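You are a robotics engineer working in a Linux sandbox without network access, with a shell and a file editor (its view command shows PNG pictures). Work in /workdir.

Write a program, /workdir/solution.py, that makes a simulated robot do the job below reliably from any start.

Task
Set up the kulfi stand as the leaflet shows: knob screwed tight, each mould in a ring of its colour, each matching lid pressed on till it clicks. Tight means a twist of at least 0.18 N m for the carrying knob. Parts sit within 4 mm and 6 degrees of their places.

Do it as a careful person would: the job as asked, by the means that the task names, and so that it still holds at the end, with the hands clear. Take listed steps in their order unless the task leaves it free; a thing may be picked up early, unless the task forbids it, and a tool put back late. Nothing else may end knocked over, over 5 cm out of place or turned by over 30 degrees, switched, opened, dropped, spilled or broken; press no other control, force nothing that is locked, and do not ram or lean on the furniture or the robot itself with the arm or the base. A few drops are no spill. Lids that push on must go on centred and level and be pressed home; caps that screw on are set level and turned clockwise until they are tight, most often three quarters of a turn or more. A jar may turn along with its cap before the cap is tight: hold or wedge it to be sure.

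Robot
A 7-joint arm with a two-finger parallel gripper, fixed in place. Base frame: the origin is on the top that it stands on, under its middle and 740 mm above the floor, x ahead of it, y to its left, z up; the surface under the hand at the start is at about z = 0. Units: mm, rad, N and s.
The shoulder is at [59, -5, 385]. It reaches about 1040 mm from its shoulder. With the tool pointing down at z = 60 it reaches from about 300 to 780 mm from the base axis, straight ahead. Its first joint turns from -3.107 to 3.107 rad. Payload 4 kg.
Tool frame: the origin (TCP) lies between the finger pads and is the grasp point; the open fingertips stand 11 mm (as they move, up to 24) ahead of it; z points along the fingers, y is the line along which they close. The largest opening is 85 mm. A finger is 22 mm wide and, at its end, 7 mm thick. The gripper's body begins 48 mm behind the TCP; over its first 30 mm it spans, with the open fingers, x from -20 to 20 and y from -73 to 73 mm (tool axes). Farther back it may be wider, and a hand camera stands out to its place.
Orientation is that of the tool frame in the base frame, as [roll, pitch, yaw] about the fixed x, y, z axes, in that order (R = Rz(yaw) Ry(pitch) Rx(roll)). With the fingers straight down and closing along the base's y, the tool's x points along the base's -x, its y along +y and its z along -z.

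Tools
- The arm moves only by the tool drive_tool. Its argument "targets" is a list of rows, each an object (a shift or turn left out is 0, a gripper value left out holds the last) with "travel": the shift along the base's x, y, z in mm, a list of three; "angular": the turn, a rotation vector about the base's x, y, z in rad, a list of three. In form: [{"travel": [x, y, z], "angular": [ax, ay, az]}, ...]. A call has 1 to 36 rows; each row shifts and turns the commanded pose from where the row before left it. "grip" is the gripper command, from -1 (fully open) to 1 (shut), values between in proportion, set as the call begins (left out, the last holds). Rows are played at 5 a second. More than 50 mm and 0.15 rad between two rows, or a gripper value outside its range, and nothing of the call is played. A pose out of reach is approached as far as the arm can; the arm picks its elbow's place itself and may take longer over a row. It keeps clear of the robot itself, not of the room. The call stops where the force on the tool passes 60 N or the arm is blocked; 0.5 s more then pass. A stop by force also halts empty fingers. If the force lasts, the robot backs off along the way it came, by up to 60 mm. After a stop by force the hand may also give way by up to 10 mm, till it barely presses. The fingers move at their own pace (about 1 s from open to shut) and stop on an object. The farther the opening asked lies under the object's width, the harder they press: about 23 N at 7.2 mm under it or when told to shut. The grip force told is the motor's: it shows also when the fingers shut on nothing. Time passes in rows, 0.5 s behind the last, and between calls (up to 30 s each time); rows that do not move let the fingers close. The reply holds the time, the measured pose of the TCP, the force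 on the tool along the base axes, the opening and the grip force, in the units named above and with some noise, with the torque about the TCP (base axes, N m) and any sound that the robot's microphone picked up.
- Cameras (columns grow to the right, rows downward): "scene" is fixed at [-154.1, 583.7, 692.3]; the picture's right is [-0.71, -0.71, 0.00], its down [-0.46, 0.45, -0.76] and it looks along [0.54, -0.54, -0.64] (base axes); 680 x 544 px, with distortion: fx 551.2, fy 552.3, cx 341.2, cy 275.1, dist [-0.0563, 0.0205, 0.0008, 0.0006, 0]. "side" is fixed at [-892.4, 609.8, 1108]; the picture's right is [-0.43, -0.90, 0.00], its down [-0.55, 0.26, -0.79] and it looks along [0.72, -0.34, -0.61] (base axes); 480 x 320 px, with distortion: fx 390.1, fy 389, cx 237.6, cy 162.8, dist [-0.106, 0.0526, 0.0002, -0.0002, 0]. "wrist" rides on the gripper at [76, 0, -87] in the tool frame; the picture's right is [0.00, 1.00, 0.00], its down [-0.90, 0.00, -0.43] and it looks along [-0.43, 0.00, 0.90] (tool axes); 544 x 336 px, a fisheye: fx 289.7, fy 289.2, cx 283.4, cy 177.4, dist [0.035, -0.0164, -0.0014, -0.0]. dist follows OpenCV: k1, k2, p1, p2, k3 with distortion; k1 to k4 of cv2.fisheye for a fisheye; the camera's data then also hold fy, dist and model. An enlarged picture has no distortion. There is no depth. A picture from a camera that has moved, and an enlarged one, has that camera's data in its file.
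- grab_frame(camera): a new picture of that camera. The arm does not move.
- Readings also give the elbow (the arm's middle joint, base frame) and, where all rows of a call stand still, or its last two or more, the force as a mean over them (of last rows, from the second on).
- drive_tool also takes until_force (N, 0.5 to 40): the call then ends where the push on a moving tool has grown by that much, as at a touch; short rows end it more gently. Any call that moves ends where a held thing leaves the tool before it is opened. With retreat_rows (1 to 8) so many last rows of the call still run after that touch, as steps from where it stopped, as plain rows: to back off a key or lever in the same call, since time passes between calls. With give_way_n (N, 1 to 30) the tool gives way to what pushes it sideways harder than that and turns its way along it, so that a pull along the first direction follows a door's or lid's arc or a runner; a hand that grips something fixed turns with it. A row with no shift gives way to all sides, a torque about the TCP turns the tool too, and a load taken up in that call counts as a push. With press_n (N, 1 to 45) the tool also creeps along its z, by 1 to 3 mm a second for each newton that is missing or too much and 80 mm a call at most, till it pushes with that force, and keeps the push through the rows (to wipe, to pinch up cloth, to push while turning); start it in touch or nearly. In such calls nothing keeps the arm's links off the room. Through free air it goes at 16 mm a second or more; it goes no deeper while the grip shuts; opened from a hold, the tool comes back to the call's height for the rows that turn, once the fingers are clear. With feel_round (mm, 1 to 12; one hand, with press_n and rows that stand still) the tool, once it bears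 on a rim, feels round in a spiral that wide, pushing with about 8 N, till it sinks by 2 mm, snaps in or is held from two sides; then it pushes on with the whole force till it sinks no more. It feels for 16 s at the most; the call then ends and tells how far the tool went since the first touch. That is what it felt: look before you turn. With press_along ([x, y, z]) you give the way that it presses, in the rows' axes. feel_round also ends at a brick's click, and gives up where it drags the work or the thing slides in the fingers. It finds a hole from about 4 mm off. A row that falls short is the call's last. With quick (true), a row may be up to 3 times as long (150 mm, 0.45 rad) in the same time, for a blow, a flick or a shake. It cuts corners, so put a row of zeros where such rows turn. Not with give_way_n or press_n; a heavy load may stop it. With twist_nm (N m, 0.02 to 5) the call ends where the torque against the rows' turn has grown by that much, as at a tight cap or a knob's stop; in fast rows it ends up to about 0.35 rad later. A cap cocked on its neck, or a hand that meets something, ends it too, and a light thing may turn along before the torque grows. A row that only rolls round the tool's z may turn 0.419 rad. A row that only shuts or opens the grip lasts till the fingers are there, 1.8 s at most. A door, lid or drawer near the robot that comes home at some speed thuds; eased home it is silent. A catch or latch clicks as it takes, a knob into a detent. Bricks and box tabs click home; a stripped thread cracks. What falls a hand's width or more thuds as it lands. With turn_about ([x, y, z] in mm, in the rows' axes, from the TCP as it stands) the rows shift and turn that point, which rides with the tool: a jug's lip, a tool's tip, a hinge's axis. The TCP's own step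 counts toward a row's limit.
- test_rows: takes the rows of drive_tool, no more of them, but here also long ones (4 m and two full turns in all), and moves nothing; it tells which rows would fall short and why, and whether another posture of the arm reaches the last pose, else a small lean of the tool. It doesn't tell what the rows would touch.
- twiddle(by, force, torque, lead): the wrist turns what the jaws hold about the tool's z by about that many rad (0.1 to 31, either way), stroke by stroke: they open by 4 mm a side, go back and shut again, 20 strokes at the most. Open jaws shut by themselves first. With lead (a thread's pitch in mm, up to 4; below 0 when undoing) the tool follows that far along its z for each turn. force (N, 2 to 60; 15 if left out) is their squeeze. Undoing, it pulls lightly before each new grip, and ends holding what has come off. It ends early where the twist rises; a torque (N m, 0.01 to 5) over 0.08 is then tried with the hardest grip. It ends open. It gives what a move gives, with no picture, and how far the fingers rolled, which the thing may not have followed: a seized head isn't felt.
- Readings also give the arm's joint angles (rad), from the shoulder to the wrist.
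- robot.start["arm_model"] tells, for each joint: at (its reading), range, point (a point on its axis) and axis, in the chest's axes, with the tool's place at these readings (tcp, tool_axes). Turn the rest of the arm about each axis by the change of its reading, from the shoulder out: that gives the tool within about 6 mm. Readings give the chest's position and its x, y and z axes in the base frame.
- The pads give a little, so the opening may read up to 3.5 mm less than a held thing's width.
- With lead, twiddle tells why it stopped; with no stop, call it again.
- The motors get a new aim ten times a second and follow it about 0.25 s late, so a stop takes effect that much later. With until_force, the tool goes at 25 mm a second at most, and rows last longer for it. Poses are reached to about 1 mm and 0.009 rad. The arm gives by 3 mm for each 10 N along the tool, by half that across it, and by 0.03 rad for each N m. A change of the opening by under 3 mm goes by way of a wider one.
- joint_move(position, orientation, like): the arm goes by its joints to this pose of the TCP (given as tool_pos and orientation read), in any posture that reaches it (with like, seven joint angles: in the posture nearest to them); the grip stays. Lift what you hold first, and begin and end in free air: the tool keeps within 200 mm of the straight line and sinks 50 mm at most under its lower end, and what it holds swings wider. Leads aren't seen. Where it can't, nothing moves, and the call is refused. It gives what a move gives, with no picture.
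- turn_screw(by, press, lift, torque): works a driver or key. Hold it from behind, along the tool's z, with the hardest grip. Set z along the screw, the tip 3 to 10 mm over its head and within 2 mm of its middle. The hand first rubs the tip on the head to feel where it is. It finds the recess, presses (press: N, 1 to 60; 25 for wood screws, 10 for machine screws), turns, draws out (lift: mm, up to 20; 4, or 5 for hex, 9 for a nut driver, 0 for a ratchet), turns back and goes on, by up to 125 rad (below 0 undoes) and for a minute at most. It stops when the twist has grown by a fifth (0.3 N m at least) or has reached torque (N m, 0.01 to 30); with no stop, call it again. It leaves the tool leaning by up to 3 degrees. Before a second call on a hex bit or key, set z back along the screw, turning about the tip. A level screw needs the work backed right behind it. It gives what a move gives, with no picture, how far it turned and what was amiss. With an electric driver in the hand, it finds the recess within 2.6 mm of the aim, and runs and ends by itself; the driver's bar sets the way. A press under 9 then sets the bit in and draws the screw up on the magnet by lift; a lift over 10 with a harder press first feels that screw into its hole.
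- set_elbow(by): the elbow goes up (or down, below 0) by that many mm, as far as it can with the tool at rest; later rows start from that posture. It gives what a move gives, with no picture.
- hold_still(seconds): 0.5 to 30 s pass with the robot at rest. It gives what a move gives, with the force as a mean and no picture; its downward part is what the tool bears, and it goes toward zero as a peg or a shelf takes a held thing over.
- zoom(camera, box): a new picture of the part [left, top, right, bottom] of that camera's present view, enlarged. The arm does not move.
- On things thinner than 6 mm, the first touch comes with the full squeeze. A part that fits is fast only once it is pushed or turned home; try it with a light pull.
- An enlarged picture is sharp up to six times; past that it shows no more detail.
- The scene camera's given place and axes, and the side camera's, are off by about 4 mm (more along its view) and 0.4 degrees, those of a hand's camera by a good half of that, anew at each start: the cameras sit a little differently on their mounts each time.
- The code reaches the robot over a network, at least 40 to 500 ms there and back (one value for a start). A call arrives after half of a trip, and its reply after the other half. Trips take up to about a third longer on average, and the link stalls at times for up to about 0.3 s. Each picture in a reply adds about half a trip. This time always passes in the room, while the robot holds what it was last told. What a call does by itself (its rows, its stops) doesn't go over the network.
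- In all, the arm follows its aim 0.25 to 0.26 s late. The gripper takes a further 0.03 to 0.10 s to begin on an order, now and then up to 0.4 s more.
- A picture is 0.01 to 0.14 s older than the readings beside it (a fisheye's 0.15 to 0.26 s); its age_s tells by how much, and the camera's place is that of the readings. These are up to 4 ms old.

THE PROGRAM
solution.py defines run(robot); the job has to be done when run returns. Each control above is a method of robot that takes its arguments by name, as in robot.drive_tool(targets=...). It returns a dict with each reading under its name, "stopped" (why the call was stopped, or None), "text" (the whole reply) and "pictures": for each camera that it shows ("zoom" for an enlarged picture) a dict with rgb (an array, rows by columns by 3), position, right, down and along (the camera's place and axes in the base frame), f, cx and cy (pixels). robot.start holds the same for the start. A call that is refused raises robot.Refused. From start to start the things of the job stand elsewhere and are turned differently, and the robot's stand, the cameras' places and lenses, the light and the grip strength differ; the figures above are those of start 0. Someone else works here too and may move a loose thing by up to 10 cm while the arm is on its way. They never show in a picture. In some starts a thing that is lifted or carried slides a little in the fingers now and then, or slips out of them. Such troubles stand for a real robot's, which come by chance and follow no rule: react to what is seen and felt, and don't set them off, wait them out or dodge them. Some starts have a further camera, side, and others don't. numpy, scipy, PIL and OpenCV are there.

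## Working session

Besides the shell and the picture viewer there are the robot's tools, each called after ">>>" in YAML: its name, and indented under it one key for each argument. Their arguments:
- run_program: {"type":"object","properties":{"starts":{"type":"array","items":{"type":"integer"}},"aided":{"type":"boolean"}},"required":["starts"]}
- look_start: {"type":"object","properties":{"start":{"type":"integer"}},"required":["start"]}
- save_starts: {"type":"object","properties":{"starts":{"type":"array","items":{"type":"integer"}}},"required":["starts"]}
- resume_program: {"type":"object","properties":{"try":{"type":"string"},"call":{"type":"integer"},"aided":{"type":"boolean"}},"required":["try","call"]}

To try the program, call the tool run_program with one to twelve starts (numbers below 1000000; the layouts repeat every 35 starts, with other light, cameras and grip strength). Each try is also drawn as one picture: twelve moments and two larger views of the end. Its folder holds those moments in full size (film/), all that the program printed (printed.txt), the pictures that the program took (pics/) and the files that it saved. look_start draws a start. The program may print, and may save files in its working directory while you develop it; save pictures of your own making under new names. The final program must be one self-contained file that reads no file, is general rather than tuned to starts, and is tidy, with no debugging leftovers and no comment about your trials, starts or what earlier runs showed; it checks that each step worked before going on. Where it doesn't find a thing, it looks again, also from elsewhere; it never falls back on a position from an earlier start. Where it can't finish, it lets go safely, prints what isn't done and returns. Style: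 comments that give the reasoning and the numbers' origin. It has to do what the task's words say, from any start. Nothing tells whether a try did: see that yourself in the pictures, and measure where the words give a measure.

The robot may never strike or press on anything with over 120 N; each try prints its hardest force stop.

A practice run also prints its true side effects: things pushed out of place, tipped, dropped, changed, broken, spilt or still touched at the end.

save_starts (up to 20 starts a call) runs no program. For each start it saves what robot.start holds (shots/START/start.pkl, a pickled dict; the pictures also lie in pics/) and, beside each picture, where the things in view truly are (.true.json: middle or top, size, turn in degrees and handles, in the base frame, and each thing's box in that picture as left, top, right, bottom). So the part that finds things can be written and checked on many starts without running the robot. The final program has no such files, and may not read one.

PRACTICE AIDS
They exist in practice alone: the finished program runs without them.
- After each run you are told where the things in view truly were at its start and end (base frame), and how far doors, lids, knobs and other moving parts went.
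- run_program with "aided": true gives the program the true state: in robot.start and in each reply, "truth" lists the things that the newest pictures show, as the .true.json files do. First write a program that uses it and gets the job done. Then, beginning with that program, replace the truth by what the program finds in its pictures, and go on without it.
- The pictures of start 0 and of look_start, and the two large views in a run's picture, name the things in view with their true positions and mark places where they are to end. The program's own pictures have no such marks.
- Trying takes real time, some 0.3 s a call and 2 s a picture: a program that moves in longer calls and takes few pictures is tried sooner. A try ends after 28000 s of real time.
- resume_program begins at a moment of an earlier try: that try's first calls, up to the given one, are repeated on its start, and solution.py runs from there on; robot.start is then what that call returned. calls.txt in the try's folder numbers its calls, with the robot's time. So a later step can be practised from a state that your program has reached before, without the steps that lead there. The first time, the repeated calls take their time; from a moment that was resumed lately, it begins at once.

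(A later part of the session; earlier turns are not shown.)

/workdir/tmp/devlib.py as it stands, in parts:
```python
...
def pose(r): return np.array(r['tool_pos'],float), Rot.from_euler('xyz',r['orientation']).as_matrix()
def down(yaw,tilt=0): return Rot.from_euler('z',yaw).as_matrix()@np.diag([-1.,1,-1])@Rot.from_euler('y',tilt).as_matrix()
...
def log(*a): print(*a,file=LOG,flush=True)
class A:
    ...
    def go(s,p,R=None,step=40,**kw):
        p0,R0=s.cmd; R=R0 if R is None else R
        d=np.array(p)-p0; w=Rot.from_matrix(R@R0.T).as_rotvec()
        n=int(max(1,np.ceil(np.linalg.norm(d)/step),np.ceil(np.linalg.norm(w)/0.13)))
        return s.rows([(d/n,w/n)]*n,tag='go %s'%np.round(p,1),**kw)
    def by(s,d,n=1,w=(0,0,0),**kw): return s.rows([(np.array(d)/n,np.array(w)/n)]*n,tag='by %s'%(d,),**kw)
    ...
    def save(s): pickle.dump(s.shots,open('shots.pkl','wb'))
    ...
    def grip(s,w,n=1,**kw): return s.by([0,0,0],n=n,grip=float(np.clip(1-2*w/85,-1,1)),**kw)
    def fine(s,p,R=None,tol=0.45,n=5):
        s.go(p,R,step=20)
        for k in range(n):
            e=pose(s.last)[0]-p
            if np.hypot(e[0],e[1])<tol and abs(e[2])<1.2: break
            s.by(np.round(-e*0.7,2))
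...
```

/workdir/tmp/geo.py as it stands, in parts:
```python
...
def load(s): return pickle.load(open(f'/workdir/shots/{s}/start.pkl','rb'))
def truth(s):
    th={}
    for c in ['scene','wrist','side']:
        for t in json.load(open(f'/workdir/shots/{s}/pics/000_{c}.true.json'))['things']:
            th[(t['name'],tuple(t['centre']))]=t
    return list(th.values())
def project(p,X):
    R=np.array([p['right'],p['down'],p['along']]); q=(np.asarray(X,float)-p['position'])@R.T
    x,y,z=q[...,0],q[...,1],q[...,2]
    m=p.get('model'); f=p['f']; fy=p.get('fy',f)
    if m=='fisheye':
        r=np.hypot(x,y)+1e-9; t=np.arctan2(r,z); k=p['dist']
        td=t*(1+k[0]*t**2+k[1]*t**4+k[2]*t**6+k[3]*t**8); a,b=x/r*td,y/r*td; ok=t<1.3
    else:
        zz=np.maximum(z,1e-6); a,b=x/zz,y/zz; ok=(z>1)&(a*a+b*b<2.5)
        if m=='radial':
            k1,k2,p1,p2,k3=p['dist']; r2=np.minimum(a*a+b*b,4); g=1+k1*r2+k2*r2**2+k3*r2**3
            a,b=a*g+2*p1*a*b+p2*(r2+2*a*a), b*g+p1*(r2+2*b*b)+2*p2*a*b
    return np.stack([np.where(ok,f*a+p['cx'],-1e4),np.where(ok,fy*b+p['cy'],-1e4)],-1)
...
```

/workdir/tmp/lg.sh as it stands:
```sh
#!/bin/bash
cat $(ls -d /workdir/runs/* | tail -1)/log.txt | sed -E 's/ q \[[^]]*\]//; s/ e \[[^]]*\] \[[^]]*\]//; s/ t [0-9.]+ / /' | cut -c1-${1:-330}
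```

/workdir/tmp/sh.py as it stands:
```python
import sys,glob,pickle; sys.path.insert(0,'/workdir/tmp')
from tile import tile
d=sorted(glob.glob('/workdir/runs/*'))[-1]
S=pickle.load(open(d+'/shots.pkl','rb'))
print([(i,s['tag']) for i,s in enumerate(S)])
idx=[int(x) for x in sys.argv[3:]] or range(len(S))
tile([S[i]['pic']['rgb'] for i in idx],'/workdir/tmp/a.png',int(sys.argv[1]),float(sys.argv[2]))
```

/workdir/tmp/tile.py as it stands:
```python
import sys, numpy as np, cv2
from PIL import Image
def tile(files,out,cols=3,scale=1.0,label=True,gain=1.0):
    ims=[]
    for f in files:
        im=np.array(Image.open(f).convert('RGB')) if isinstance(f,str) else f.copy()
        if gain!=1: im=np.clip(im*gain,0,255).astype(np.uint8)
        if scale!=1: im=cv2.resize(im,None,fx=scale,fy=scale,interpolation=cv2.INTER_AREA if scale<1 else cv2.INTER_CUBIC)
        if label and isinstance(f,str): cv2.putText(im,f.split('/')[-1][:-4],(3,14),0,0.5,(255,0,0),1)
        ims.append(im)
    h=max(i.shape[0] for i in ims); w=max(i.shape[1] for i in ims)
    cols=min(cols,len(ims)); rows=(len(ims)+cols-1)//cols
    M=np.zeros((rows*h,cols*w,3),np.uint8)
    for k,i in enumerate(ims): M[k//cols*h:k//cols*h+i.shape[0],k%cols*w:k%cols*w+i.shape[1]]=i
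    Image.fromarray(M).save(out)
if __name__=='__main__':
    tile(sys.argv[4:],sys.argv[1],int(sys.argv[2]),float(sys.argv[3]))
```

>>> resume_program:
  try: "runs/006_start14"
  call: 88
  aided: true

```text
start 14: the program ran to its end; ended at 197 s after 53 calls; force stops 0; side effects: none; picture: runs/008_start14/film.png
truly, at the start (base frame, mm): kulfi stand middle [465.0, -23.0, 44.0], turned -39.0 degrees; spacer tube middle [356.0, -197.0, 18.0], turned 68.0 degrees; ring rack middle [335.0, 177.0, 15.0], turned 75.0 degrees; kulfi mould middle [733.0, -112.0, 40.0], turned 50.0 degrees; kulfi mould middle [813.0, -137.0, 40.0], turned -178.0 degrees; kulfi mould middle [796.0, -34.0, 40.0], turned 173.0 degrees; kulfi mould middle [407.0, -330.0, 40.0], turned 79.0 degrees; kulfi mould middle [554.0, 91.0, 40.0], turned 47.0 degrees; kulfi mould middle [645.0, 31.0, 40.0], turned -32.0 degrees; carrying knob middle [378.0, -127.0, 29.0], turned 62.0 degrees; mould lid middle [646.0, -304.0, 7.0], turned -42.0 degrees; mould lid middle [692.0, -53.0, 7.0], turned 147.0 degrees; mould lid middle [585.0, -140.0, 7.0], turned 0.0 degrees; mould lid middle [556.0, -404.0, 7.0], turned -119.0 degrees; mould lid middle [453.0, -211.0, 7.0], turned -7.0 degrees; mould lid middle [672.0, -207.0, 7.0], turned -70.0 degrees
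truly, at the end (base frame, mm): kulfi stand middle [464.0, -22.0, 44.0], turned -40.0 degrees; spacer tube middle [464.0, -22.0, 25.0], turned 76.0 degrees; ring rack middle [464.0, -22.0, 58.0], turned 80.0 degrees; kulfi mould middle [733.0, -112.0, 40.0], turned 50.0 degrees; kulfi mould middle [813.0, -137.0, 40.0], turned -178.0 degrees; kulfi mould middle [796.0, -34.0, 40.0], turned 173.0 degrees; kulfi mould middle [407.0, -330.0, 40.0], turned 79.0 degrees; kulfi mould middle [554.0, 91.0, 40.0], turned 47.0 degrees; kulfi mould middle [645.0, 31.0, 40.0], turned -32.0 degrees; carrying knob middle [463.0, -22.0, 102.0], turned -135.0 degrees; mould lid middle [646.0, -304.0, 7.0], turned -42.0 degrees; mould lid middle [692.0, -53.0, 7.0], turned 147.0 degrees; mould lid middle [585.0, -140.0, 7.0], turned 0.0 degrees; mould lid middle [556.0, -404.0, 7.0], turned -119.0 degrees; mould lid middle [453.0, -211.0, 7.0], turned -7.0 degrees; mould lid middle [672.0, -207.0, 7.0], turned -70.0 degrees
```

```bash
cd /workdir; cat $(ls -d /workdir/runs/* | tail -1)/log.txt | sed -E 's/ q \[.*, ([^],]*)\]/ q7 \1/; s/ e \[[^]]*\] \[[^]]*\]//' | cut -c1-330
```

```text
by [0, 0, -1.1] t 101.8 p [464.0, -22.5, 143.1] F [-2.9, 0.5, 4.5] M [0.0, 0.01, 0.04] w 29.8 28.7 q7 -1.487   
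by [0, 0, 0] t 103.2 p [464.0, -22.5, 143.1] F [-0.1, 0.2, -0.1] M [-0.01, 0.02, -0.03] w 40.4 0.1 q7 -0.02}
by [0, 0, 0] t 107.9 p [465.5, -21.7, 141.9] F [0.3, -0.2, 0.0] M [0.01, -0.02, -0.02] w 40.4 0.0 q7 2.304   
by [0, 0, 0] t 109.0 p [465.5, -22.1, 142.0] F [0.7, -2.7, 1.2] M [-0.04, -0.01, 0.02] w 29.9 28.9 q7 0.42}
   [('stand', [465.0, -22.0, 44.0], -39.0, 0, [0.0, 87.0]), (' rack', [464.0, -23.0, 58.0], 80.0, 0, [43.0, 73.0]), (' knob', [464.0, -22.0, 109.0], -64.0, 0, [80.0, 137.0])]
by [0, 0, -1.1] t 113.6 p [464.9, -21.9, 140.9] F [-1.2, 2.6, 0.5] M [0.12, -0.11, -0.03] w 29.9 29.0 q7 -1.206   
by [0, 0, 0] t 114.7 p [464.3, -22.7, 141.0] F [0.8, 0.1, -0.1] M [0.0, 0.02, 0.01] w 40.6 0.1 q7 -0.14}
by [0, 0, 0] t 119.3 p [464.6, -22.5, 140.2] F [0.2, 0.0, -0.3] M [0.0, 0.02, 0.0] w 40.6 0.1 q7 2.332   
by [0, 0, 0] t 120.5 p [464.6, -22.5, 140.2] F [0.2, -0.2, 0.8] M [-0.05, -0.04, -0.02] w 29.8 28.8 q7 0.05}
by [0, 0, -1.1] t 124.9 p [464.3, -22.6, 139.0] F [-0.8, 0.0, 1.1] M [0.22, 0.01, -0.04] w 29.8 29.0 q7 -1.201   
by [0, 0, 0] t 125.9 p [463.6, -23.1, 137.7] F [-0.3, 0.0, -0.9] M [-0.01, 0.02, 0.0] w 40.6 0.1 q7 0.67}
by [0, 0, 0] t 131.1 p [463.8, -21.8, 139.1] F [0.0, -0.4, 0.1] M [0.0, 0.01, -0.01] w 40.6 0.1 q7 2.304   
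by [0, 0, 0] t 132.3 p [463.9, -23.0, 139.4] F [0.8, -2.9, 0.8] M [-0.08, -0.01, -0.03] w 29.4 28.9 q7 0.8}
by [0, 0, -1.1] t 136.7 p [464.0, -23.1, 138.4] F [0.6, -1.7, 3.0] M [0.15, -0.04, -0.01] w 29.4 29.2 q7 -1.192   
by [0, 0, 0] t 137.9 p [463.2, -22.3, 137.3] F [0.2, -0.2, 0.1] M [0.0, 0.01, -0.04] w 40.6 0.1 q7 0.76}
by [0, 0, 0] t 142.3 p [464.1, -22.2, 137.1] F [0.2, -0.8, 0.5] M [0.05, 0.0, -0.02] w 40.6 0.1 q7 2.306   
by [0, 0, 0] t 143.5 p [464.4, -22.9, 137.2] F [1.3, -2.3, 1.0] M [-0.05, 0.02, 0.0] w 29.6 28.6 q7 0.34}
   [('stand', [464.0, -23.0, 44.0], -40.0, 0, [0.0, 87.0]), (' rack', [464.0, -24.0, 58.0], 80.0, 0, [43.0, 73.0]), (' knob', [464.0, -23.0, 105.0], 89.0, 0, [77.0, 134.0])]
by [0, 0, -1.1] t 148.0 p [464.1, -22.6, 135.9] F [0.8, -3.4, -0.9] M [0.1, -0.02, 0.03] w 29.6 29.6 q7 -1.194   
by [0, 0, 0] t 148.9 p [463.9, -22.1, 135.7] F [0.7, 0.4, 0.4] M [-0.01, 0.0, 0.0] w 40.5 0.1 q7 -0.11}
by [0, 0, 0] t 153.4 p [463.9, -21.4, 136.3] F [-0.5, 0.1, -0.9] M [-0.01, 0.0, -0.03] w 40.5 0.0 q7 2.306   
by [0, 0, 0] t 154.5 p [464.1, -22.6, 136.3] F [0.0, -1.8, 1.1] M [-0.06, -0.01, 0.04] w 29.9 28.6 q7 0.66}
by [0, 0, -1.1] t 158.9 p [463.4, -22.1, 135.0] F [-2.5, -0.9, -0.2] M [0.1, -0.11, -0.01] w 29.9 28.9 q7 -1.166   
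by [0, 0, 0] t 159.8 p [464.5, -22.6, 135.0] F [0.4, -0.8, 0.4] M [-0.01, 0.01, -0.02] w 40.1 0.1 q7 -0.25}
by [0, 0, 0] t 164.2 p [465.3, -22.5, 134.2] F [1.3, -0.5, 0.5] M [0.0, 0.02, 0.01] w 40.1 0.0 q7 2.327   
by [0, 0, 0] t 165.4 p [464.9, -21.9, 135.2] F [-0.5, 1.6, 0.5] M [0.05, 0.0, 0.05] w 29.6 28.9 q7 0.13}
by [0, 0, -1.1] t 169.9 p [464.3, -21.0, 133.7] F [-2.9, 2.3, 0.8] M [0.18, -0.06, 0.02] w 29.6 28.8 q7 -1.23   
by [0, 0, 0] t 171.7 p [464.4, -21.0, 133.7] F [1.0, -0.2, 0.4] M [0.0, 0.01, 0.0] w 40.6 0.0 q7 -0.35}
by [0, 0, 0] t 176.1 p [464.0, -22.6, 133.2] F [-0.2, 0.6, -0.1] M [0.01, 0.01, -0.04] w 39.9 0.0 q7 2.285   
by [0, 0, 0] t 177.2 p [463.8, -22.0, 133.3] F [0.4, 0.7, 0.9] M [0.06, -0.01, 0.02] w 29.5 28.8 q7 0.43}
   [('stand', [464.0, -22.0, 44.0], -40.0, 0, [0.0, 87.0]), (' rack', [464.0, -22.0, 58.0], 80.0, 0, [43.0, 73.0]), (' knob', [463.0, -22.0, 102.0], -121.0, 0, [74.0, 131.0])]
by [0, 0, 0] t 178.3 p [463.8, -22.0, 133.3] F [-0.2, -0.5, -0.5] M [-0.01, -0.01, 0.01] w 29.5 28.5 q7 2.26   
by [0, 0, 0] t 179.4 p [463.8, -22.0, 133.3] F [-0.2, -0.6, 0.2] M [-0.02, 0.0, 0.01] w 29.5 29.1 q7 0.08}
by [0, 0, 0] t 180.4 p [463.8, -22.1, 133.3] F [1.4, 1.9, 0.4] M [0.01, 0.02, -0.01] w 29.5 28.1 q7 2.232   
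by [0, 0, 0] t 181.6 p [463.8, -22.1, 133.3] F [1.6, 2.6, -0.4] M [0.0, 0.03, 0.01] w 29.5 29.2 q7 0.12}
by [0, 0, 0] t 182.5 p [463.8, -22.1, 133.3] F [0.3, 0.6, 1.5] M [-0.02, 0.02, 0.03] w 29.5 28.7 q7 2.206   
by [0, 0, 0] t 183.7 p [463.8, -22.1, 133.3] F [-0.6, 0.6, -1.0] M [-0.03, 0.04, 0.01] w 29.5 28.3 q7 -0.1}
by [0, 0, 0] t 184.6 p [463.8, -22.1, 133.3] F [2.0, -1.3, -0.4] M [-0.02, 0.04, 0.04] w 29.5 28.5 q7 2.18   
by [0, 0, 0] t 185.8 p [463.8, -22.1, 133.3] F [2.5, -1.2, -0.7] M [-0.01, 0.0, 0.02] w 29.5 28.6 q7 0.18}
by [0, 0, 0] t 186.7 p [463.8, -22.1, 133.3] F [0.8, -0.1, -0.2] M [0.02, 0.02, 0.03] w 29.5 28.6 q7 2.154   
by [0, 0, 0] t 187.9 p [463.8, -22.1, 133.3] F [-0.1, 0.0, 0.2] M [0.02, -0.02, 0.06] w 29.5 29.1 q7 0.31}
by [0, 0, 0] t 188.8 p [463.8, -22.1, 133.3] F [1.3, -2.3, 0.3] M [0.03, 0.03, 0.02] w 29.5 28.5 q7 2.126   
by [0, 0, 0] t 190.0 p [463.8, -22.1, 133.3] F [1.9, -2.4, 0.0] M [0.06, -0.02, 0.01] w 29.5 28.6 q7 -0.07}
by [0, 0, 0] t 191.0 p [463.8, -22.1, 133.3] F [3.1, 0.7, 0.4] M [-0.05, -0.02, -0.01] w 29.5 29.0 q7 2.105   
by [0, 0, 0] t 192.1 p [463.8, -22.1, 133.3] F [1.7, 0.3, -1.0] M [-0.05, -0.02, -0.01] w 29.5 28.8 q7 0.08}
by [0, 0, 0] t 193.1 p [463.8, -22.1, 133.3] F [1.2, -0.1, -0.9] M [-0.03, 0.04, 0.01] w 29.5 28.6 q7 2.075   
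by [0, 0, 0] t 194.2 p [463.8, -22.1, 133.3] F [1.4, -0.8, 1.2] M [-0.02, -0.04, -0.01] w 29.5 29.1 q7 0.24}
   [('stand', [464.0, -22.0, 44.0], -40.0, 0, [0.0, 87.0]), (' rack', [464.0, -22.0, 58.0], 80.0, 0, [43.0, 73.0]), (' knob', [463.0, -22.0, 102.0], -135.0, 0, [74.0, 131.0])]
by [0, 0, 0] t 195.4 p [463.8, -22.1, 133.2] F [-0.4, -0.5, 0.2] M [-0.01, 0.01, 0.02] w 44.0 0.0 q7 0.0}
by [0, 0, 70] t 196.7 p [463.3, -21.5, 202.6] F [-1.0, -0.2, -0.3] M [-0.01, 0.0, 0.03] w 44.0 0.1 q7 2.196   
   [('stand', [464.0, -22.0, 44.0], -40.0, 0, [0.0, 87.0]), (' rack', [464.0, -22.0, 58.0], 80.0, 0, [43.0, 73.0]), (' knob', [463.0, -22.0, 102.0], -135.0, 0, [74.0, 131.0])]
```

```bash
cd /workdir; tail -6 runs/008_start14/calls.txt; cat > tmp/exp.py <<'EOF'
def run(robot):
    a=A(robot); Z=np.array([0,0,1.])
    def T(names=('kulfi stand','carrying knob','ring rack'),near=None): 
        r=robot.grab_frame(camera='wrist'); log('  ',[(t['name'][-5:],t['centre'],t['yaw'],t['tilt'],t['foot_top_z']) for t in r['truth'] if t['name'] in names and (near is None or np.hypot(*(np.array(t['centre'])-near)[:2])<30)])
    a.last=robot.hold_still(seconds=0.5); a.cmd=list(pose(a.last))
    for k in range(12):
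        a.by([0,0,-0.06],n=3,w=(0,0,-0.3),twist_nm=0.12); log('   yaw',a.last['orientation'][2])
        if a.last['stopped']: break
    T()
    for k in range(10):
        a.by([0,0,0],n=2,w=(0,0,-0.05)); log('   yaw',a.last['orientation'][2])
        if k%3==2: T()
        if abs(a.last['wrist_torque'][2])>0.5: break
    T()
    a.grip(44); a.by([0,0,70],n=3); T()
    a.save()
EOF
cat tmp/devlib.py tmp/exp.py > solution.py
```

```text
136 194.2 s drive_tool
137 194.4 s grab_frame
138 195.4 s drive_tool
139 196.7 s drive_tool
140 196.7 s zoom
141 196.8 s grab_frame
```

>>> resume_program:
  try: "runs/008_start14"
  call: 136
  aided: true

```text
start 14: the program ran to its end; ended at 221 s after 29 calls; force stops 0; side effects: none; picture: runs/009_start14/film.png
truly, at the start (base frame, mm): kulfi stand middle [465.0, -23.0, 44.0], turned -39.0 degrees; spacer tube middle [356.0, -197.0, 18.0], turned 68.0 degrees; ring rack middle [335.0, 177.0, 15.0], turned 75.0 degrees; kulfi mould middle [733.0, -112.0, 40.0], turned 50.0 degrees; kulfi mould middle [813.0, -137.0, 40.0], turned -178.0 degrees; kulfi mould middle [796.0, -34.0, 40.0], turned 173.0 degrees; kulfi mould middle [407.0, -330.0, 40.0], turned 79.0 degrees; kulfi mould middle [554.0, 91.0, 40.0], turned 47.0 degrees; kulfi mould middle [645.0, 31.0, 40.0], turned -32.0 degrees; carrying knob middle [378.0, -127.0, 29.0], turned 62.0 degrees; mould lid middle [646.0, -304.0, 7.0], turned -42.0 degrees; mould lid middle [692.0, -53.0, 7.0], turned 147.0 degrees; mould lid middle [585.0, -140.0, 7.0], turned 0.0 degrees; mould lid middle [556.0, -404.0, 7.0], turned -119.0 degrees; mould lid middle [453.0, -211.0, 7.0], turned -7.0 degrees; mould lid middle [672.0, -207.0, 7.0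], turned -70.0 degrees
truly, at the end (base frame, mm): kulfi stand middle [464.0, -24.0, 44.0], turned -52.0 degrees; spacer tube middle [464.0, -24.0, 25.0], turned 64.0 degrees; ring rack middle [464.0, -24.0, 58.0], turned 67.0 degrees; kulfi mould middle [733.0, -112.0, 40.0], turned 50.0 degrees; kulfi mould middle [813.0, -137.0, 40.0], turned -178.0 degrees; kulfi mould middle [796.0, -34.0, 40.0], turned 173.0 degrees; kulfi mould middle [407.0, -330.0, 40.0], turned 79.0 degrees; kulfi mould middle [554.0, 91.0, 40.0], turned 47.0 degrees; kulfi mould middle [645.0, 31.0, 40.0], turned -32.0 degrees; carrying knob middle [464.0, -23.0, 101.0], turned 29.0 degrees; mould lid middle [646.0, -304.0, 7.0], turned -42.0 degrees; mould lid middle [692.0, -53.0, 7.0], turned 147.0 degrees; mould lid middle [585.0, -140.0, 7.0], turned 0.0 degrees; mould lid middle [556.0, -404.0, 7.0], turned -119.0 degrees; mould lid middle [453.0, -211.0, 7.0], turned -7.0 degrees; mould lid middle [672.0, -207.0, 7.0], turned -70.0 degrees
```

```bash
cd /workdir; tmp/lg.sh 300
```

```text
by [0, 0, -0.06] p [463.7, -22.3, 133.1] F [0.3, -0.3, 0.8] M [-0.01, 0.0, 0.06] w 29.3 29.0   
   yaw 2.66
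by [0, 0, -0.06] p [463.6, -22.4, 133.1] F [-0.1, -1.3, -0.2] M [-0.01, 0.02, -0.04] w 29.3 28.8   
   yaw 2.36
by [0, 0, -0.06] p [463.5, -22.5, 133.0] F [0.0, 0.0, 0.0] M [-0.02, 0.02, -0.01] w 29.3 28.5   
   yaw 2.056
by [0, 0, -0.06] p [463.4, -22.5, 133.0] F [0.6, 0.1, 0.5] M [-0.01, 0.0, -0.02] w 29.3 28.9   
   yaw 1.763
by [0, 0, -0.06] p [463.3, -22.5, 132.9] F [-1.8, -1.0, 0.7] M [0.02, -0.05, 0.02] w 29.3 28.7   
   yaw 1.457
by [0, 0, -0.06] p [463.2, -22.4, 132.8] F [-1.9, -2.0, -0.3] M [0.02, -0.01, 0.06] w 29.3 29.4   
   yaw 1.156
by [0, 0, -0.06] p [463.2, -22.5, 132.7] F [-2.0, -2.6, 0.0] M [0.01, -0.03, 0.05] w 29.3 29.0   
   yaw 0.857
by [0, 0, -0.06] p [463.1, -22.3, 132.6] F [-2.1, -2.7, 0.2] M [0.0, -0.04, 0.03] w 29.3 29.1   
   yaw 0.56
by [0, 0, -0.06] p [463.1, -22.3, 132.6] F [-3.6, -1.7, 0.0] M [0.0, -0.02, 0.03] w 29.3 28.5   
   yaw 0.257
by [0, 0, -0.06] p [463.1, -22.2, 132.5] F [-1.2, -0.1, 0.0] M [-0.02, 0.01, -0.12] w 29.3 29.0 STOP stopped in row 3: the torque grew by the amount asked; the commanded pose is now the measured one {'stopped in row 3': 'the torque grew by the amount asked; the commanded pose is now the measured one
   yaw -0.01
   [('stand', [464.0, -22.0, 44.0], -40.0, 0, [0.0, 87.0]), (' rack', [464.0, -22.0, 58.0], 79.0, 0, [43.0, 73.0]), (' knob', [463.0, -22.0, 101.0], 55.0, 0, [73.0, 130.0])]
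by [0, 0, 0] p [463.1, -22.1, 132.5] F [-0.8, 0.7, -1.0] M [0.0, 0.03, 0.18] w 29.3 28.6   
   yaw -0.045
by [0, 0, 0] p [463.1, -22.1, 132.5] F [-1.6, -2.2, 1.5] M [0.04, 0.02, 0.23] w 29.3 28.8   
   yaw -0.098
by [0, 0, 0] p [463.1, -22.1, 132.5] F [-0.6, -1.8, 0.1] M [0.04, -0.02, 0.22] w 29.3 28.6   
   yaw -0.143
   [('stand', [464.0, -22.0, 44.0], -40.0, 0, [0.0, 87.0]), (' rack', [464.0, -22.0, 58.0], 79.0, 0, [43.0, 73.0]), (' knob', [463.0, -22.0, 101.0], 47.0, 0, [73.0, 130.0])]
by [0, 0, 0] p [463.2, -21.8, 132.5] F [-1.5, -1.1, -0.6] M [-0.06, 0.08, 0.36] w 29.3 28.7   
   yaw -0.199
by [0, 0, 0] p [463.5, -22.0, 132.5] F [0.1, 0.7, -2.1] M [-0.21, 0.14, 0.17] w 29.3 29.1   
   yaw -0.253
by [0, 0, 0] p [463.5, -22.1, 132.6] F [0.9, 1.6, -3.5] M [0.12, 0.15, -0.07] w 29.3 28.6   
   yaw -0.305
   [('stand', [464.0, -22.0, 44.0], -44.0, 0, [0.0, 87.0]), (' rack', [464.0, -23.0, 58.0], 75.0, 0, [43.0, 73.0]), (' knob', [464.0, -22.0, 101.0], 39.0, 0, [73.0, 130.0])]
by [0, 0, 0] p [463.7, -22.7, 132.7] F [0.4, 0.3, -1.6] M [-0.03, 0.01, 0.08] w 29.3 28.5   
   yaw -0.351
by [0, 0, 0] p [463.5, -21.8, 132.5] F [-1.1, 0.5, -0.1] M [-0.27, 0.06, 0.25] w 29.3 29.3   
   yaw -0.396
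by [0, 0, 0] p [464.8, -23.4, 132.8] F [2.0, 1.4, -0.3] M [0.07, 0.1, 0.08] w 29.6 28.8   
   yaw -0.449
   [('stand', [465.0, -24.0, 44.0], -50.0, 0, [0.0, 87.0]), (' rack', [465.0, -24.0, 58.0], 69.0, 0, [43.0, 73.0]), (' knob', [465.0, -24.0, 101.0], 32.0, 0, [73.0, 130.0])]
by [0, 0, 0] p [463.3, -23.3, 132.7] F [0.3, -2.3, -0.3] M [-0.04, 0.09, 0.13] w 29.6 28.5   
   yaw -0.501
   [('stand', [464.0, -24.0, 44.0], -52.0, 0, [0.0, 87.0]), (' rack', [464.0, -24.0, 58.0], 67.0, 0, [43.0, 73.0]), (' knob', [464.0, -23.0, 101.0], 29.0, 0, [73.0, 130.0])]
by [0, 0, 0] p [464.0, -22.5, 132.2] F [0.6, 0.6, 0.3] M [0.04, -0.01, 0.03] w 44.1 0.0   {'mean force': [0.18, -0.24, -0.37]}
by [0, 0, 70] p [462.1, -23.3, 202.4] F [-0.3, -0.2, 0.3] M [0.01, -0.02, 0.0] w 44.1 0.1   
   [('stand', [464.0, -24.0, 44.0], -52.0, 0, [0.0, 87.0]), (' rack', [464.0, -24.0, 58.0], 67.0, 0, [43.0, 73.0]), (' knob', [464.0, -23.0, 101.0], 29.0, 0, [73.0, 130.0])]
```

```bash
cd /workdir; tail -2 runs/009_start14/calls.txt; cat > tmp/exp.py <<'EOF'
def run(robot):
    a=A(robot); Z=np.array([0,0,1.])
    def T(names,near=None,tag=''): 
        r=robot.zoom(camera='wrist',box=[150,60,420,330]); a.shots.append(dict(tag=tag,pic=r['pictures']['zoom'],state={k:v for k,v in a.last.items() if k!='pictures'},truth=r['truth']))
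        log('  ',[(t['name'][-5:],t['centre'],t['yaw'],t['tilt'],t['foot_top_z'],{k:v for k,v in t.items() if k not in('name','centre','size','yaw','tilt','foot_top_z')}) for t in r['truth'] if t['name'] in names and (near is None or np.hypot(*(np.array(t['centre'])-near)[:2])<30)])
    a.last=robot.hold_still(seconds=0.5); a.cmd=list(pose(a.last))
    S=np.array([464.2,-23.7,0])
    def ring(k): t=np.radians(67+60*k); return S+62*np.array([np.cos(t),np.sin(t),0]),t
    def pick(c,R,z,w):
        c=np.array(c)*[1,1,0]
        a.go(c+Z*215,R,grip=1-2*(w+20)/85); a.go(c+Z*(z+30),R); a.fine(c+Z*z,R,tol=0.7); a.grip(0)
        a.go(c+Z*235,R,step=30)
    a.go([464,-24,235],down(-np.pi))
    for c,k in [([554,91,0],-1),([645,31,0],0)]:
        P,t=ring(k); R=down(t-np.pi)
        pick(c,down(-np.pi),87,40); a.go(P+Z*235,R); a.fine(P+Z*150,R,tol=0.8); T(['kulfi mould'],P,'pre')
        a.by([0,0,-70],n=14,until_force=4); T(['kulfi mould'],P,'in')
        a.grip(50); a.go(P+Z*215,R); T(['kulfi mould'],P,'off')
    P,t=ring(-1); R=down(t-np.pi)
    pick([453,-211,0],down(-np.pi),24.5,46); a.go(P+Z*235,R); a.fine(P+Z*(24.5+87+5),R); T(['mould lid','kulfi mould'],P,'pre')
    a.by([0,0,-12],n=8,until_force=3); T(['mould lid','kulfi mould'],P,'touch')
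    for k in range(14):
        a.by([0,0,-1.5],n=1)
        if a.last['force'][2]>38: break
    T(['mould lid','kulfi mould'],P,'pressed')
    a.grip(54); a.go(P+Z*200,R); T(['mould lid','kulfi mould'],P,'off')
    a.save()
EOF
cat tmp/devlib.py tmp/exp.py > solution.py
```

```text
164 220.8 s drive_tool
165 220.8 s grab_frame
```

>>> resume_program:
  try: "runs/009_start14"
  call: 165
  aided: true

```text
start 14: the program ran to its end; ended at 289 s after 65 calls; force stops 0; side effects: none; picture: runs/010_start14/film.png
truly, at the start (base frame, mm): kulfi stand middle [465.0, -23.0, 44.0], turned -39.0 degrees; spacer tube middle [356.0, -197.0, 18.0], turned 68.0 degrees; ring rack middle [335.0, 177.0, 15.0], turned 75.0 degrees; kulfi mould middle [733.0, -112.0, 40.0], turned 50.0 degrees; kulfi mould middle [813.0, -137.0, 40.0], turned -178.0 degrees; kulfi mould middle [796.0, -34.0, 40.0], turned 173.0 degrees; kulfi mould middle [407.0, -330.0, 40.0], turned 79.0 degrees; kulfi mould middle [554.0, 91.0, 40.0], turned 47.0 degrees; kulfi mould middle [645.0, 31.0, 40.0], turned -32.0 degrees; carrying knob middle [378.0, -127.0, 29.0], turned 62.0 degrees; mould lid middle [646.0, -304.0, 7.0], turned -42.0 degrees; mould lid middle [692.0, -53.0, 7.0], turned 147.0 degrees; mould lid middle [585.0, -140.0, 7.0], turned 0.0 degrees; mould lid middle [556.0, -404.0, 7.0], turned -119.0 degrees; mould lid middle [453.0, -211.0, 7.0], turned -7.0 degrees; mould lid middle [672.0, -207.0, 7.0], turned -70.0 degrees
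truly, at the end (base frame, mm): kulfi stand middle [464.0, -24.0, 44.0], turned -52.0 degrees; spacer tube middle [464.0, -24.0, 25.0], turned 64.0 degrees; ring rack middle [464.0, -24.0, 58.0], turned 67.0 degrees; kulfi mould middle [733.0, -112.0, 40.0], turned 50.0 degrees; kulfi mould middle [813.0, -137.0, 40.0], turned -178.0 degrees; kulfi mould middle [796.0, -34.0, 40.0], turned 173.0 degrees; kulfi mould middle [407.0, -330.0, 40.0], turned 79.0 degrees; kulfi mould middle [526.0, -16.0, 47.0], turned 55.0 degrees; kulfi mould middle [488.0, 33.0, 47.0], turned 35.0 degrees; carrying knob middle [464.0, -23.0, 101.0], turned 29.0 degrees; mould lid middle [646.0, -304.0, 7.0], turned -42.0 degrees; mould lid middle [692.0, -53.0, 7.0], turned 147.0 degrees; mould lid middle [585.0, -140.0, 7.0], turned 0.0 degrees; mould lid middle [556.0, -404.0, 7.0], turned -119.0 degrees; mould lid middle [526.0, -16.0, 84.0], turned 2.0 degrees; mould lid middle [672.0, -207.0, 7.0], turned -70.0 degrees
```

```bash
cd /workdir; tmp/lg.sh 300 | grep -v '^by \[ *-\?[0-9]*\.[0-9]' | grep -v '^go .* \(215\|235\)\.' | sed -E 's/STOP (stopped in row [0-9]+).*/STOP \1/'; python3 tmp/sh.py 5 0.6
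```

```text
go [554.  91. 117.] p [555.1, 92.2, 117.5] F [0.4, 0.1, 0.5] M [-0.01, 0.0, -0.01] w 59.9 0.0   
go [554.  91.  87.] p [554.4, 92.6, 87.8] F [0.1, 0.7, 0.2] M [0.0, -0.02, -0.01] w 59.9 0.0   
by [0, 0, 0] p [554.3, 91.0, 87.0] F [0.1, -1.1, 0.5] M [0.0, -0.01, 0.0] w 38.8 28.7   {'mean force': [0.06, 0.16, 0.21]}
go [525.7 -16.1 150. ] p [526.6, -14.2, 150.7] F [0.5, 0.0, -0.4] M [0.0, 0.01, 0.01] w 38.8 28.6   
   [('mould', [525.0, -17.0, 103.0], 54.0, 0, [63.0, 143.0], {})]
by [0, 0, -70] p [526.2, -15.7, 94.0] F [-0.6, 1.0, 1.2] M [0.05, 0.03, 0.0] w 38.8 28.9 STOP stopped in row 13
   [('mould', [525.0, -16.0, 47.0], 54.0, 0, [7.0, 87.0], {})]
by [0, 0, 0] p [526.9, -16.4, 93.6] F [0.1, 0.2, 0.2] M [0.02, 0.01, 0.01] w 49.8 0.1   {'mean force': [-0.12, 0.19, 0.1]}
   [('mould', [525.0, -16.0, 47.0], 53.0, 0, [7.0, 87.0], {})]
go [645.  31. 117.] p [643.9, 29.4, 115.7] F [0.7, 0.1, 0.6] M [0.01, 0.01, 0.02] w 60.8 0.0   
go [645.  31.  87.] p [645.0, 29.6, 85.2] F [0.8, 0.6, 0.1] M [-0.04, 0.01, -0.03] w 60.8 0.1   
by [-0.    0.98  1.26] p [645.9, 30.3, 88.3] F [0.9, -0.1, 0.3] M [-0.01, 0.02, 0.01] w 60.8 0.1   
by [0, 0, 0] p [644.8, 30.7, 86.6] F [0.5, -0.5, 0.3] M [0.04, 0.02, 0.02] w 39.5 28.9   {'mean force': [0.01, 0.12, 0.21]}
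go [488.4  33.4 150. ] p [489.3, 35.3, 148.1] F [-0.1, 0.6, -0.2] M [-0.02, -0.01, 0.01] w 39.5 28.9   
   [('mould', [489.0, 33.0, 103.0], 34.0, 0, [63.0, 144.0], {})]
by [0, 0, -70] p [488.4, 31.9, 95.3] F [-1.1, 1.6, -0.3] M [0.07, 0.1, 0.02] w 39.5 28.7 STOP stopped in row 13
   [('mould', [488.0, 32.0, 49.0], 34.0, 1, [9.0, 89.0], {})]
by [0, 0, 0] p [489.1, 31.4, 95.2] F [-0.3, 0.1, 0.1] M [0.0, 0.02, 0.0] w 50.4 0.0   {'mean force': [0.23, 0.27, -0.07]}
   [('mould', [488.0, 33.0, 47.0], 35.0, 0, [7.0, 87.0], {})]
go [ 453.  -211.    54.5] p [451.6, -212.6, 53.4] F [0.2, 0.1, -0.2] M [0.02, -0.02, -0.01] w 66.5 0.1   
go [ 453.  -211.    24.5] p [453.6, -212.0, 25.1] F [0.4, 0.1, 0.8] M [0.0, -0.01, 0.03] w 66.5 0.1   
by [0, 0, 0] p [453.2, -211.2, 25.4] F [0.9, -0.1, 0.2] M [0.0, -0.01, -0.01] w 45.5 28.4   {'mean force': [-0.01, 0.05, -0.02]}
go [525.7 -16.1 116.5] p [526.2, -16.7, 116.1] F [-0.3, 0.4, 0.5] M [0.01, -0.02, 0.02] w 45.5 28.2   
   [('mould', [525.0, -16.0, 47.0], 53.0, 0, [7.0, 87.0], {}), ('d lid', [525.0, -16.0, 97.0], 0.0, 0, [91.0, 104.0], {})]
by [0, 0, -12] p [525.8, -16.6, 110.9] F [0.5, 0.4, -0.2] M [-0.02, -0.01, -0.01] w 45.5 28.0 STOP stopped in row 6
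   [('mould', [525.0, -16.0, 47.0], 53.0, 0, [7.0, 87.0], {}), ('d lid', [526.0, -17.0, 92.0], 0.0, 0, [86.0, 99.0], {})]
by [0, 0, -1.5] p [526.1, -16.6, 109.9] F [0.9, -0.7, -0.9] M [0.01, 0.01, 0.02] w 45.5 28.4   
by [0, 0, -1.5] p [525.1, -15.9, 107.7] F [-0.2, 0.8, -0.9] M [-0.01, 0.03, -0.03] w 45.5 28.3   
by [0, 0, -1.5] p [524.9, -15.4, 106.5] F [0.3, -0.1, -1.0] M [-0.02, 0.0, 0.04] w 45.5 28.4   
by [0, 0, -1.5] p [524.8, -15.3, 105.2] F [0.3, -0.4, -0.4] M [-0.01, 0.0, 0.01] w 45.5 28.8   
by [0, 0, -1.5] p [524.8, -15.1, 104.0] F [-1.0, -0.3, 0.5] M [-0.02, -0.02, -0.01] w 45.5 27.8   
by [0, 0, -1.5] p [525.5, -15.3, 102.2] F [0.1, -0.2, 0.5] M [-0.02, 0.04, -0.01] w 45.5 28.4   {'heard': 'snap'}
by [0, 0, -1.5] p [525.4, -15.9, 102.2] F [-0.6, 1.5, 4.9] M [0.09, 0.05, 0.01] w 45.5 28.8   
by [0, 0, -1.5] p [525.8, -15.6, 102.1] F [-1.2, -0.2, 6.5] M [0.01, 0.1, -0.03] w 45.5 29.0   
by [0, 0, -1.5] p [526.7, -15.3, 102.0] F [-2.1, 1.2, 8.3] M [-0.02, 0.06, 0.0] w 45.5 28.5   
by [0, 0, -1.5] p [526.7, -15.3, 102.0] F [-1.4, -0.3, 10.2] M [-0.01, 0.04, -0.01] w 45.5 28.6   
by [0, 0, -1.5] p [526.8, -15.4, 101.9] F [-1.5, 0.3, 13.8] M [0.02, 0.05, 0.04] w 45.5 28.6   
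by [0, 0, -1.5] p [527.1, -15.8, 101.4] F [-1.5, -1.0, 17.2] M [-0.07, 0.04, -0.02] w 45.5 29.0   
by [0, 0, -1.5] p [527.4, -16.2, 100.5] F [-2.5, 0.8, 16.6] M [0.03, 0.05, -0.03] w 45.5 28.4   
by [0, 0, -1.5] p [527.6, -15.9, 98.9] F [-1.4, 0.4, 17.3] M [0.06, 0.03, -0.01] w 45.5 29.0   
   [('mould', [526.0, -16.0, 47.0], 55.0, 1, [6.0, 87.0], {}), ('d lid', [527.0, -16.0, 83.0], 2.0, 1, [76.0, 90.0], {})]
by [0, 0, 0] p [527.5, -15.6, 98.5] F [0.9, 0.5, 0.9] M [0.02, 0.01, -0.01] w 54.5 0.1   {'mean force': [0.06, 0.06, 0.3]}
go [525.7 -16.1 200. ] p [524.9, -13.9, 200.7] F [-0.1, -0.6, 0.1] M [0.0, 0.02, 0.0] w 54.4 0.0   
   [('mould', [526.0, -16.0, 47.0], 55.0, 0, [7.0, 87.0], {}), ('d lid', [526.0, -16.0, 84.0], 2.0, 0, [77.0, 90.0], {})]
[(0, 'pre'), (1, 'in'), (2, 'off'), (3, 'pre'), (4, 'in'), (5, 'off'), (6, 'pre'), (7, 'touch'), (8, 'pressed'), (9, 'off')]
```

View /workdir/tmp/a.png

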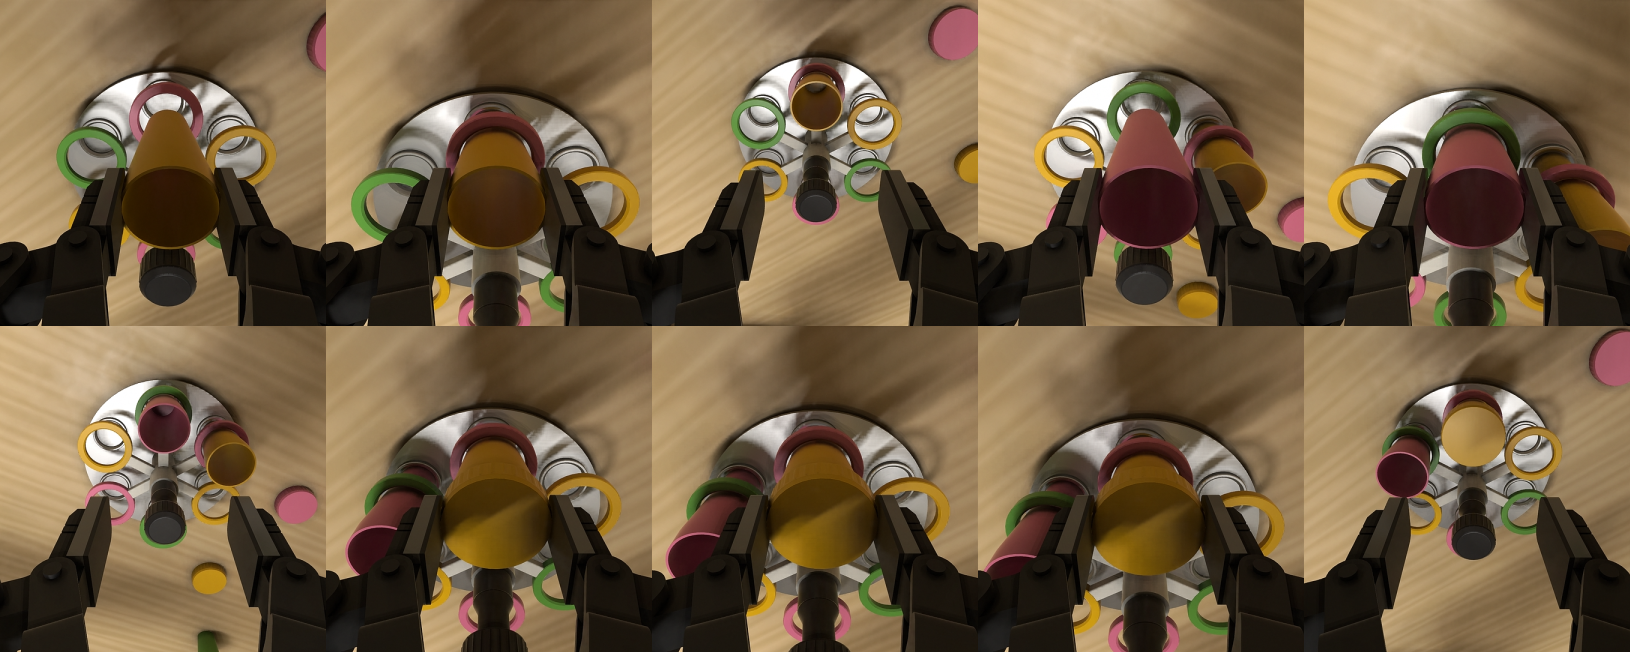

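```bash
cd /workdir
python3 - <<'EOF'
import sys; sys.path.insert(0,'tmp')
from geo import *; from tile import tile
out=[]
for s in range(35):
    d=load(s); p=d['pictures']['scene']; c=p['position']-p['along']*p['position'][2]/p['along'][2]
    az0=np.degrees(np.arctan2(c[1],c[0])); T=truth(s); az=[np.degrees(np.arctan2(t['centre'][1],t['centre'][0])) for t in T]
    st=[t for t in T if t['name']=='kulfi stand'][0]['centre']
    out.append('%d: aim %d stand %d parts %d..%d'%(s,az0,np.degrees(np.arctan2(st[1],st[0])),min(az),max(az)))
print('; '.join(out))
ims=[]
for s,box in [(1,(130,170,330,500)),(4,(50,210,300,544)),(1,(450,270,680,544)),(14,(150,110,370,270))]:
    im=load(s)['pictures']['scene']['rgb'][box[1]:box[3],box[0]:box[2]]; im=cv2.resize(im,None,fx=2,fy=2,interpolation=cv2.INTER_CUBIC); im=np.clip(im*1.4,0,255).astype(np.uint8)
    for x in range((box[0]//50+1)*50,box[2],50): cv2.line(im,((x-box[0])*2,0),((x-box[0])*2,8),(255,0,0)); cv2.putText(im,str(x),((x-box[0])*2,20),0,0.4,(255,0,0))
    for y in range((box[1]//50+1)*50,box[3],50): cv2.line(im,(0,(y-box[1])*2),(8,(y-box[1])*2),(255,0,0)); cv2.putText(im,str(y),(10,(y-box[1])*2),0,0.4,(255,0,0))
    ims.append(im)
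tile(ims,'tmp/a.png',4)
EOF
```

```text
0: aim 0 stand 8 parts -36..51; 1: aim -2 stand -4 parts -31..26; 2: aim -12 stand -7 parts -34..40; 3: aim -12 stand -19 parts -42..28; 4: aim -28 stand -19 parts -48..15; 5: aim -5 stand 3 parts -33..40; 6: aim -12 stand -13 parts -40..21; 7: aim -13 stand -11 parts -34..24; 8: aim 2 stand -7 parts -41..29; 9: aim -10 stand -7 parts -42..22; 10: aim 30 stand 40 parts -5..91; 11: aim -15 stand -9 parts -37..20; 12: aim 18 stand 32 parts 6..63; 13: aim -17 stand -11 parts -51..35; 14: aim -5 stand -2 parts -39..27; 15: aim 29 stand 39 parts 6..67; 16: aim 13 stand -4 parts -38..21; 17: aim -4 stand -7 parts -34..18; 18: aim -10 stand 3 parts -37..44; 19: aim 4 stand -7 parts -42..20; 20: aim -16 stand -9 parts -35..20; 21: aim -17 stand -8 parts -37..19; 22: aim -12 stand -9 parts -38..18; 23: aim -31 stand -39 parts -49..16; 24: aim -3 stand -7 parts -40..17; 25: aim -23 stand -11 parts -38..24; 26: aim -15 stand -10 parts -37..21; 27: aim -22 stand -19 parts -44..13; 28: aim -14 stand -6 parts -36..27; 29: aim -17 stand -10 parts -47..29; 30: aim -10 stand -9 parts -38..22; 31: aim -15 stand -6 parts -45..16; 32: aim -13 stand -16 parts -46..45; 33: aim -20 stand -11 parts -37..22; 34: aim -51 stand -41 parts -83..0
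```

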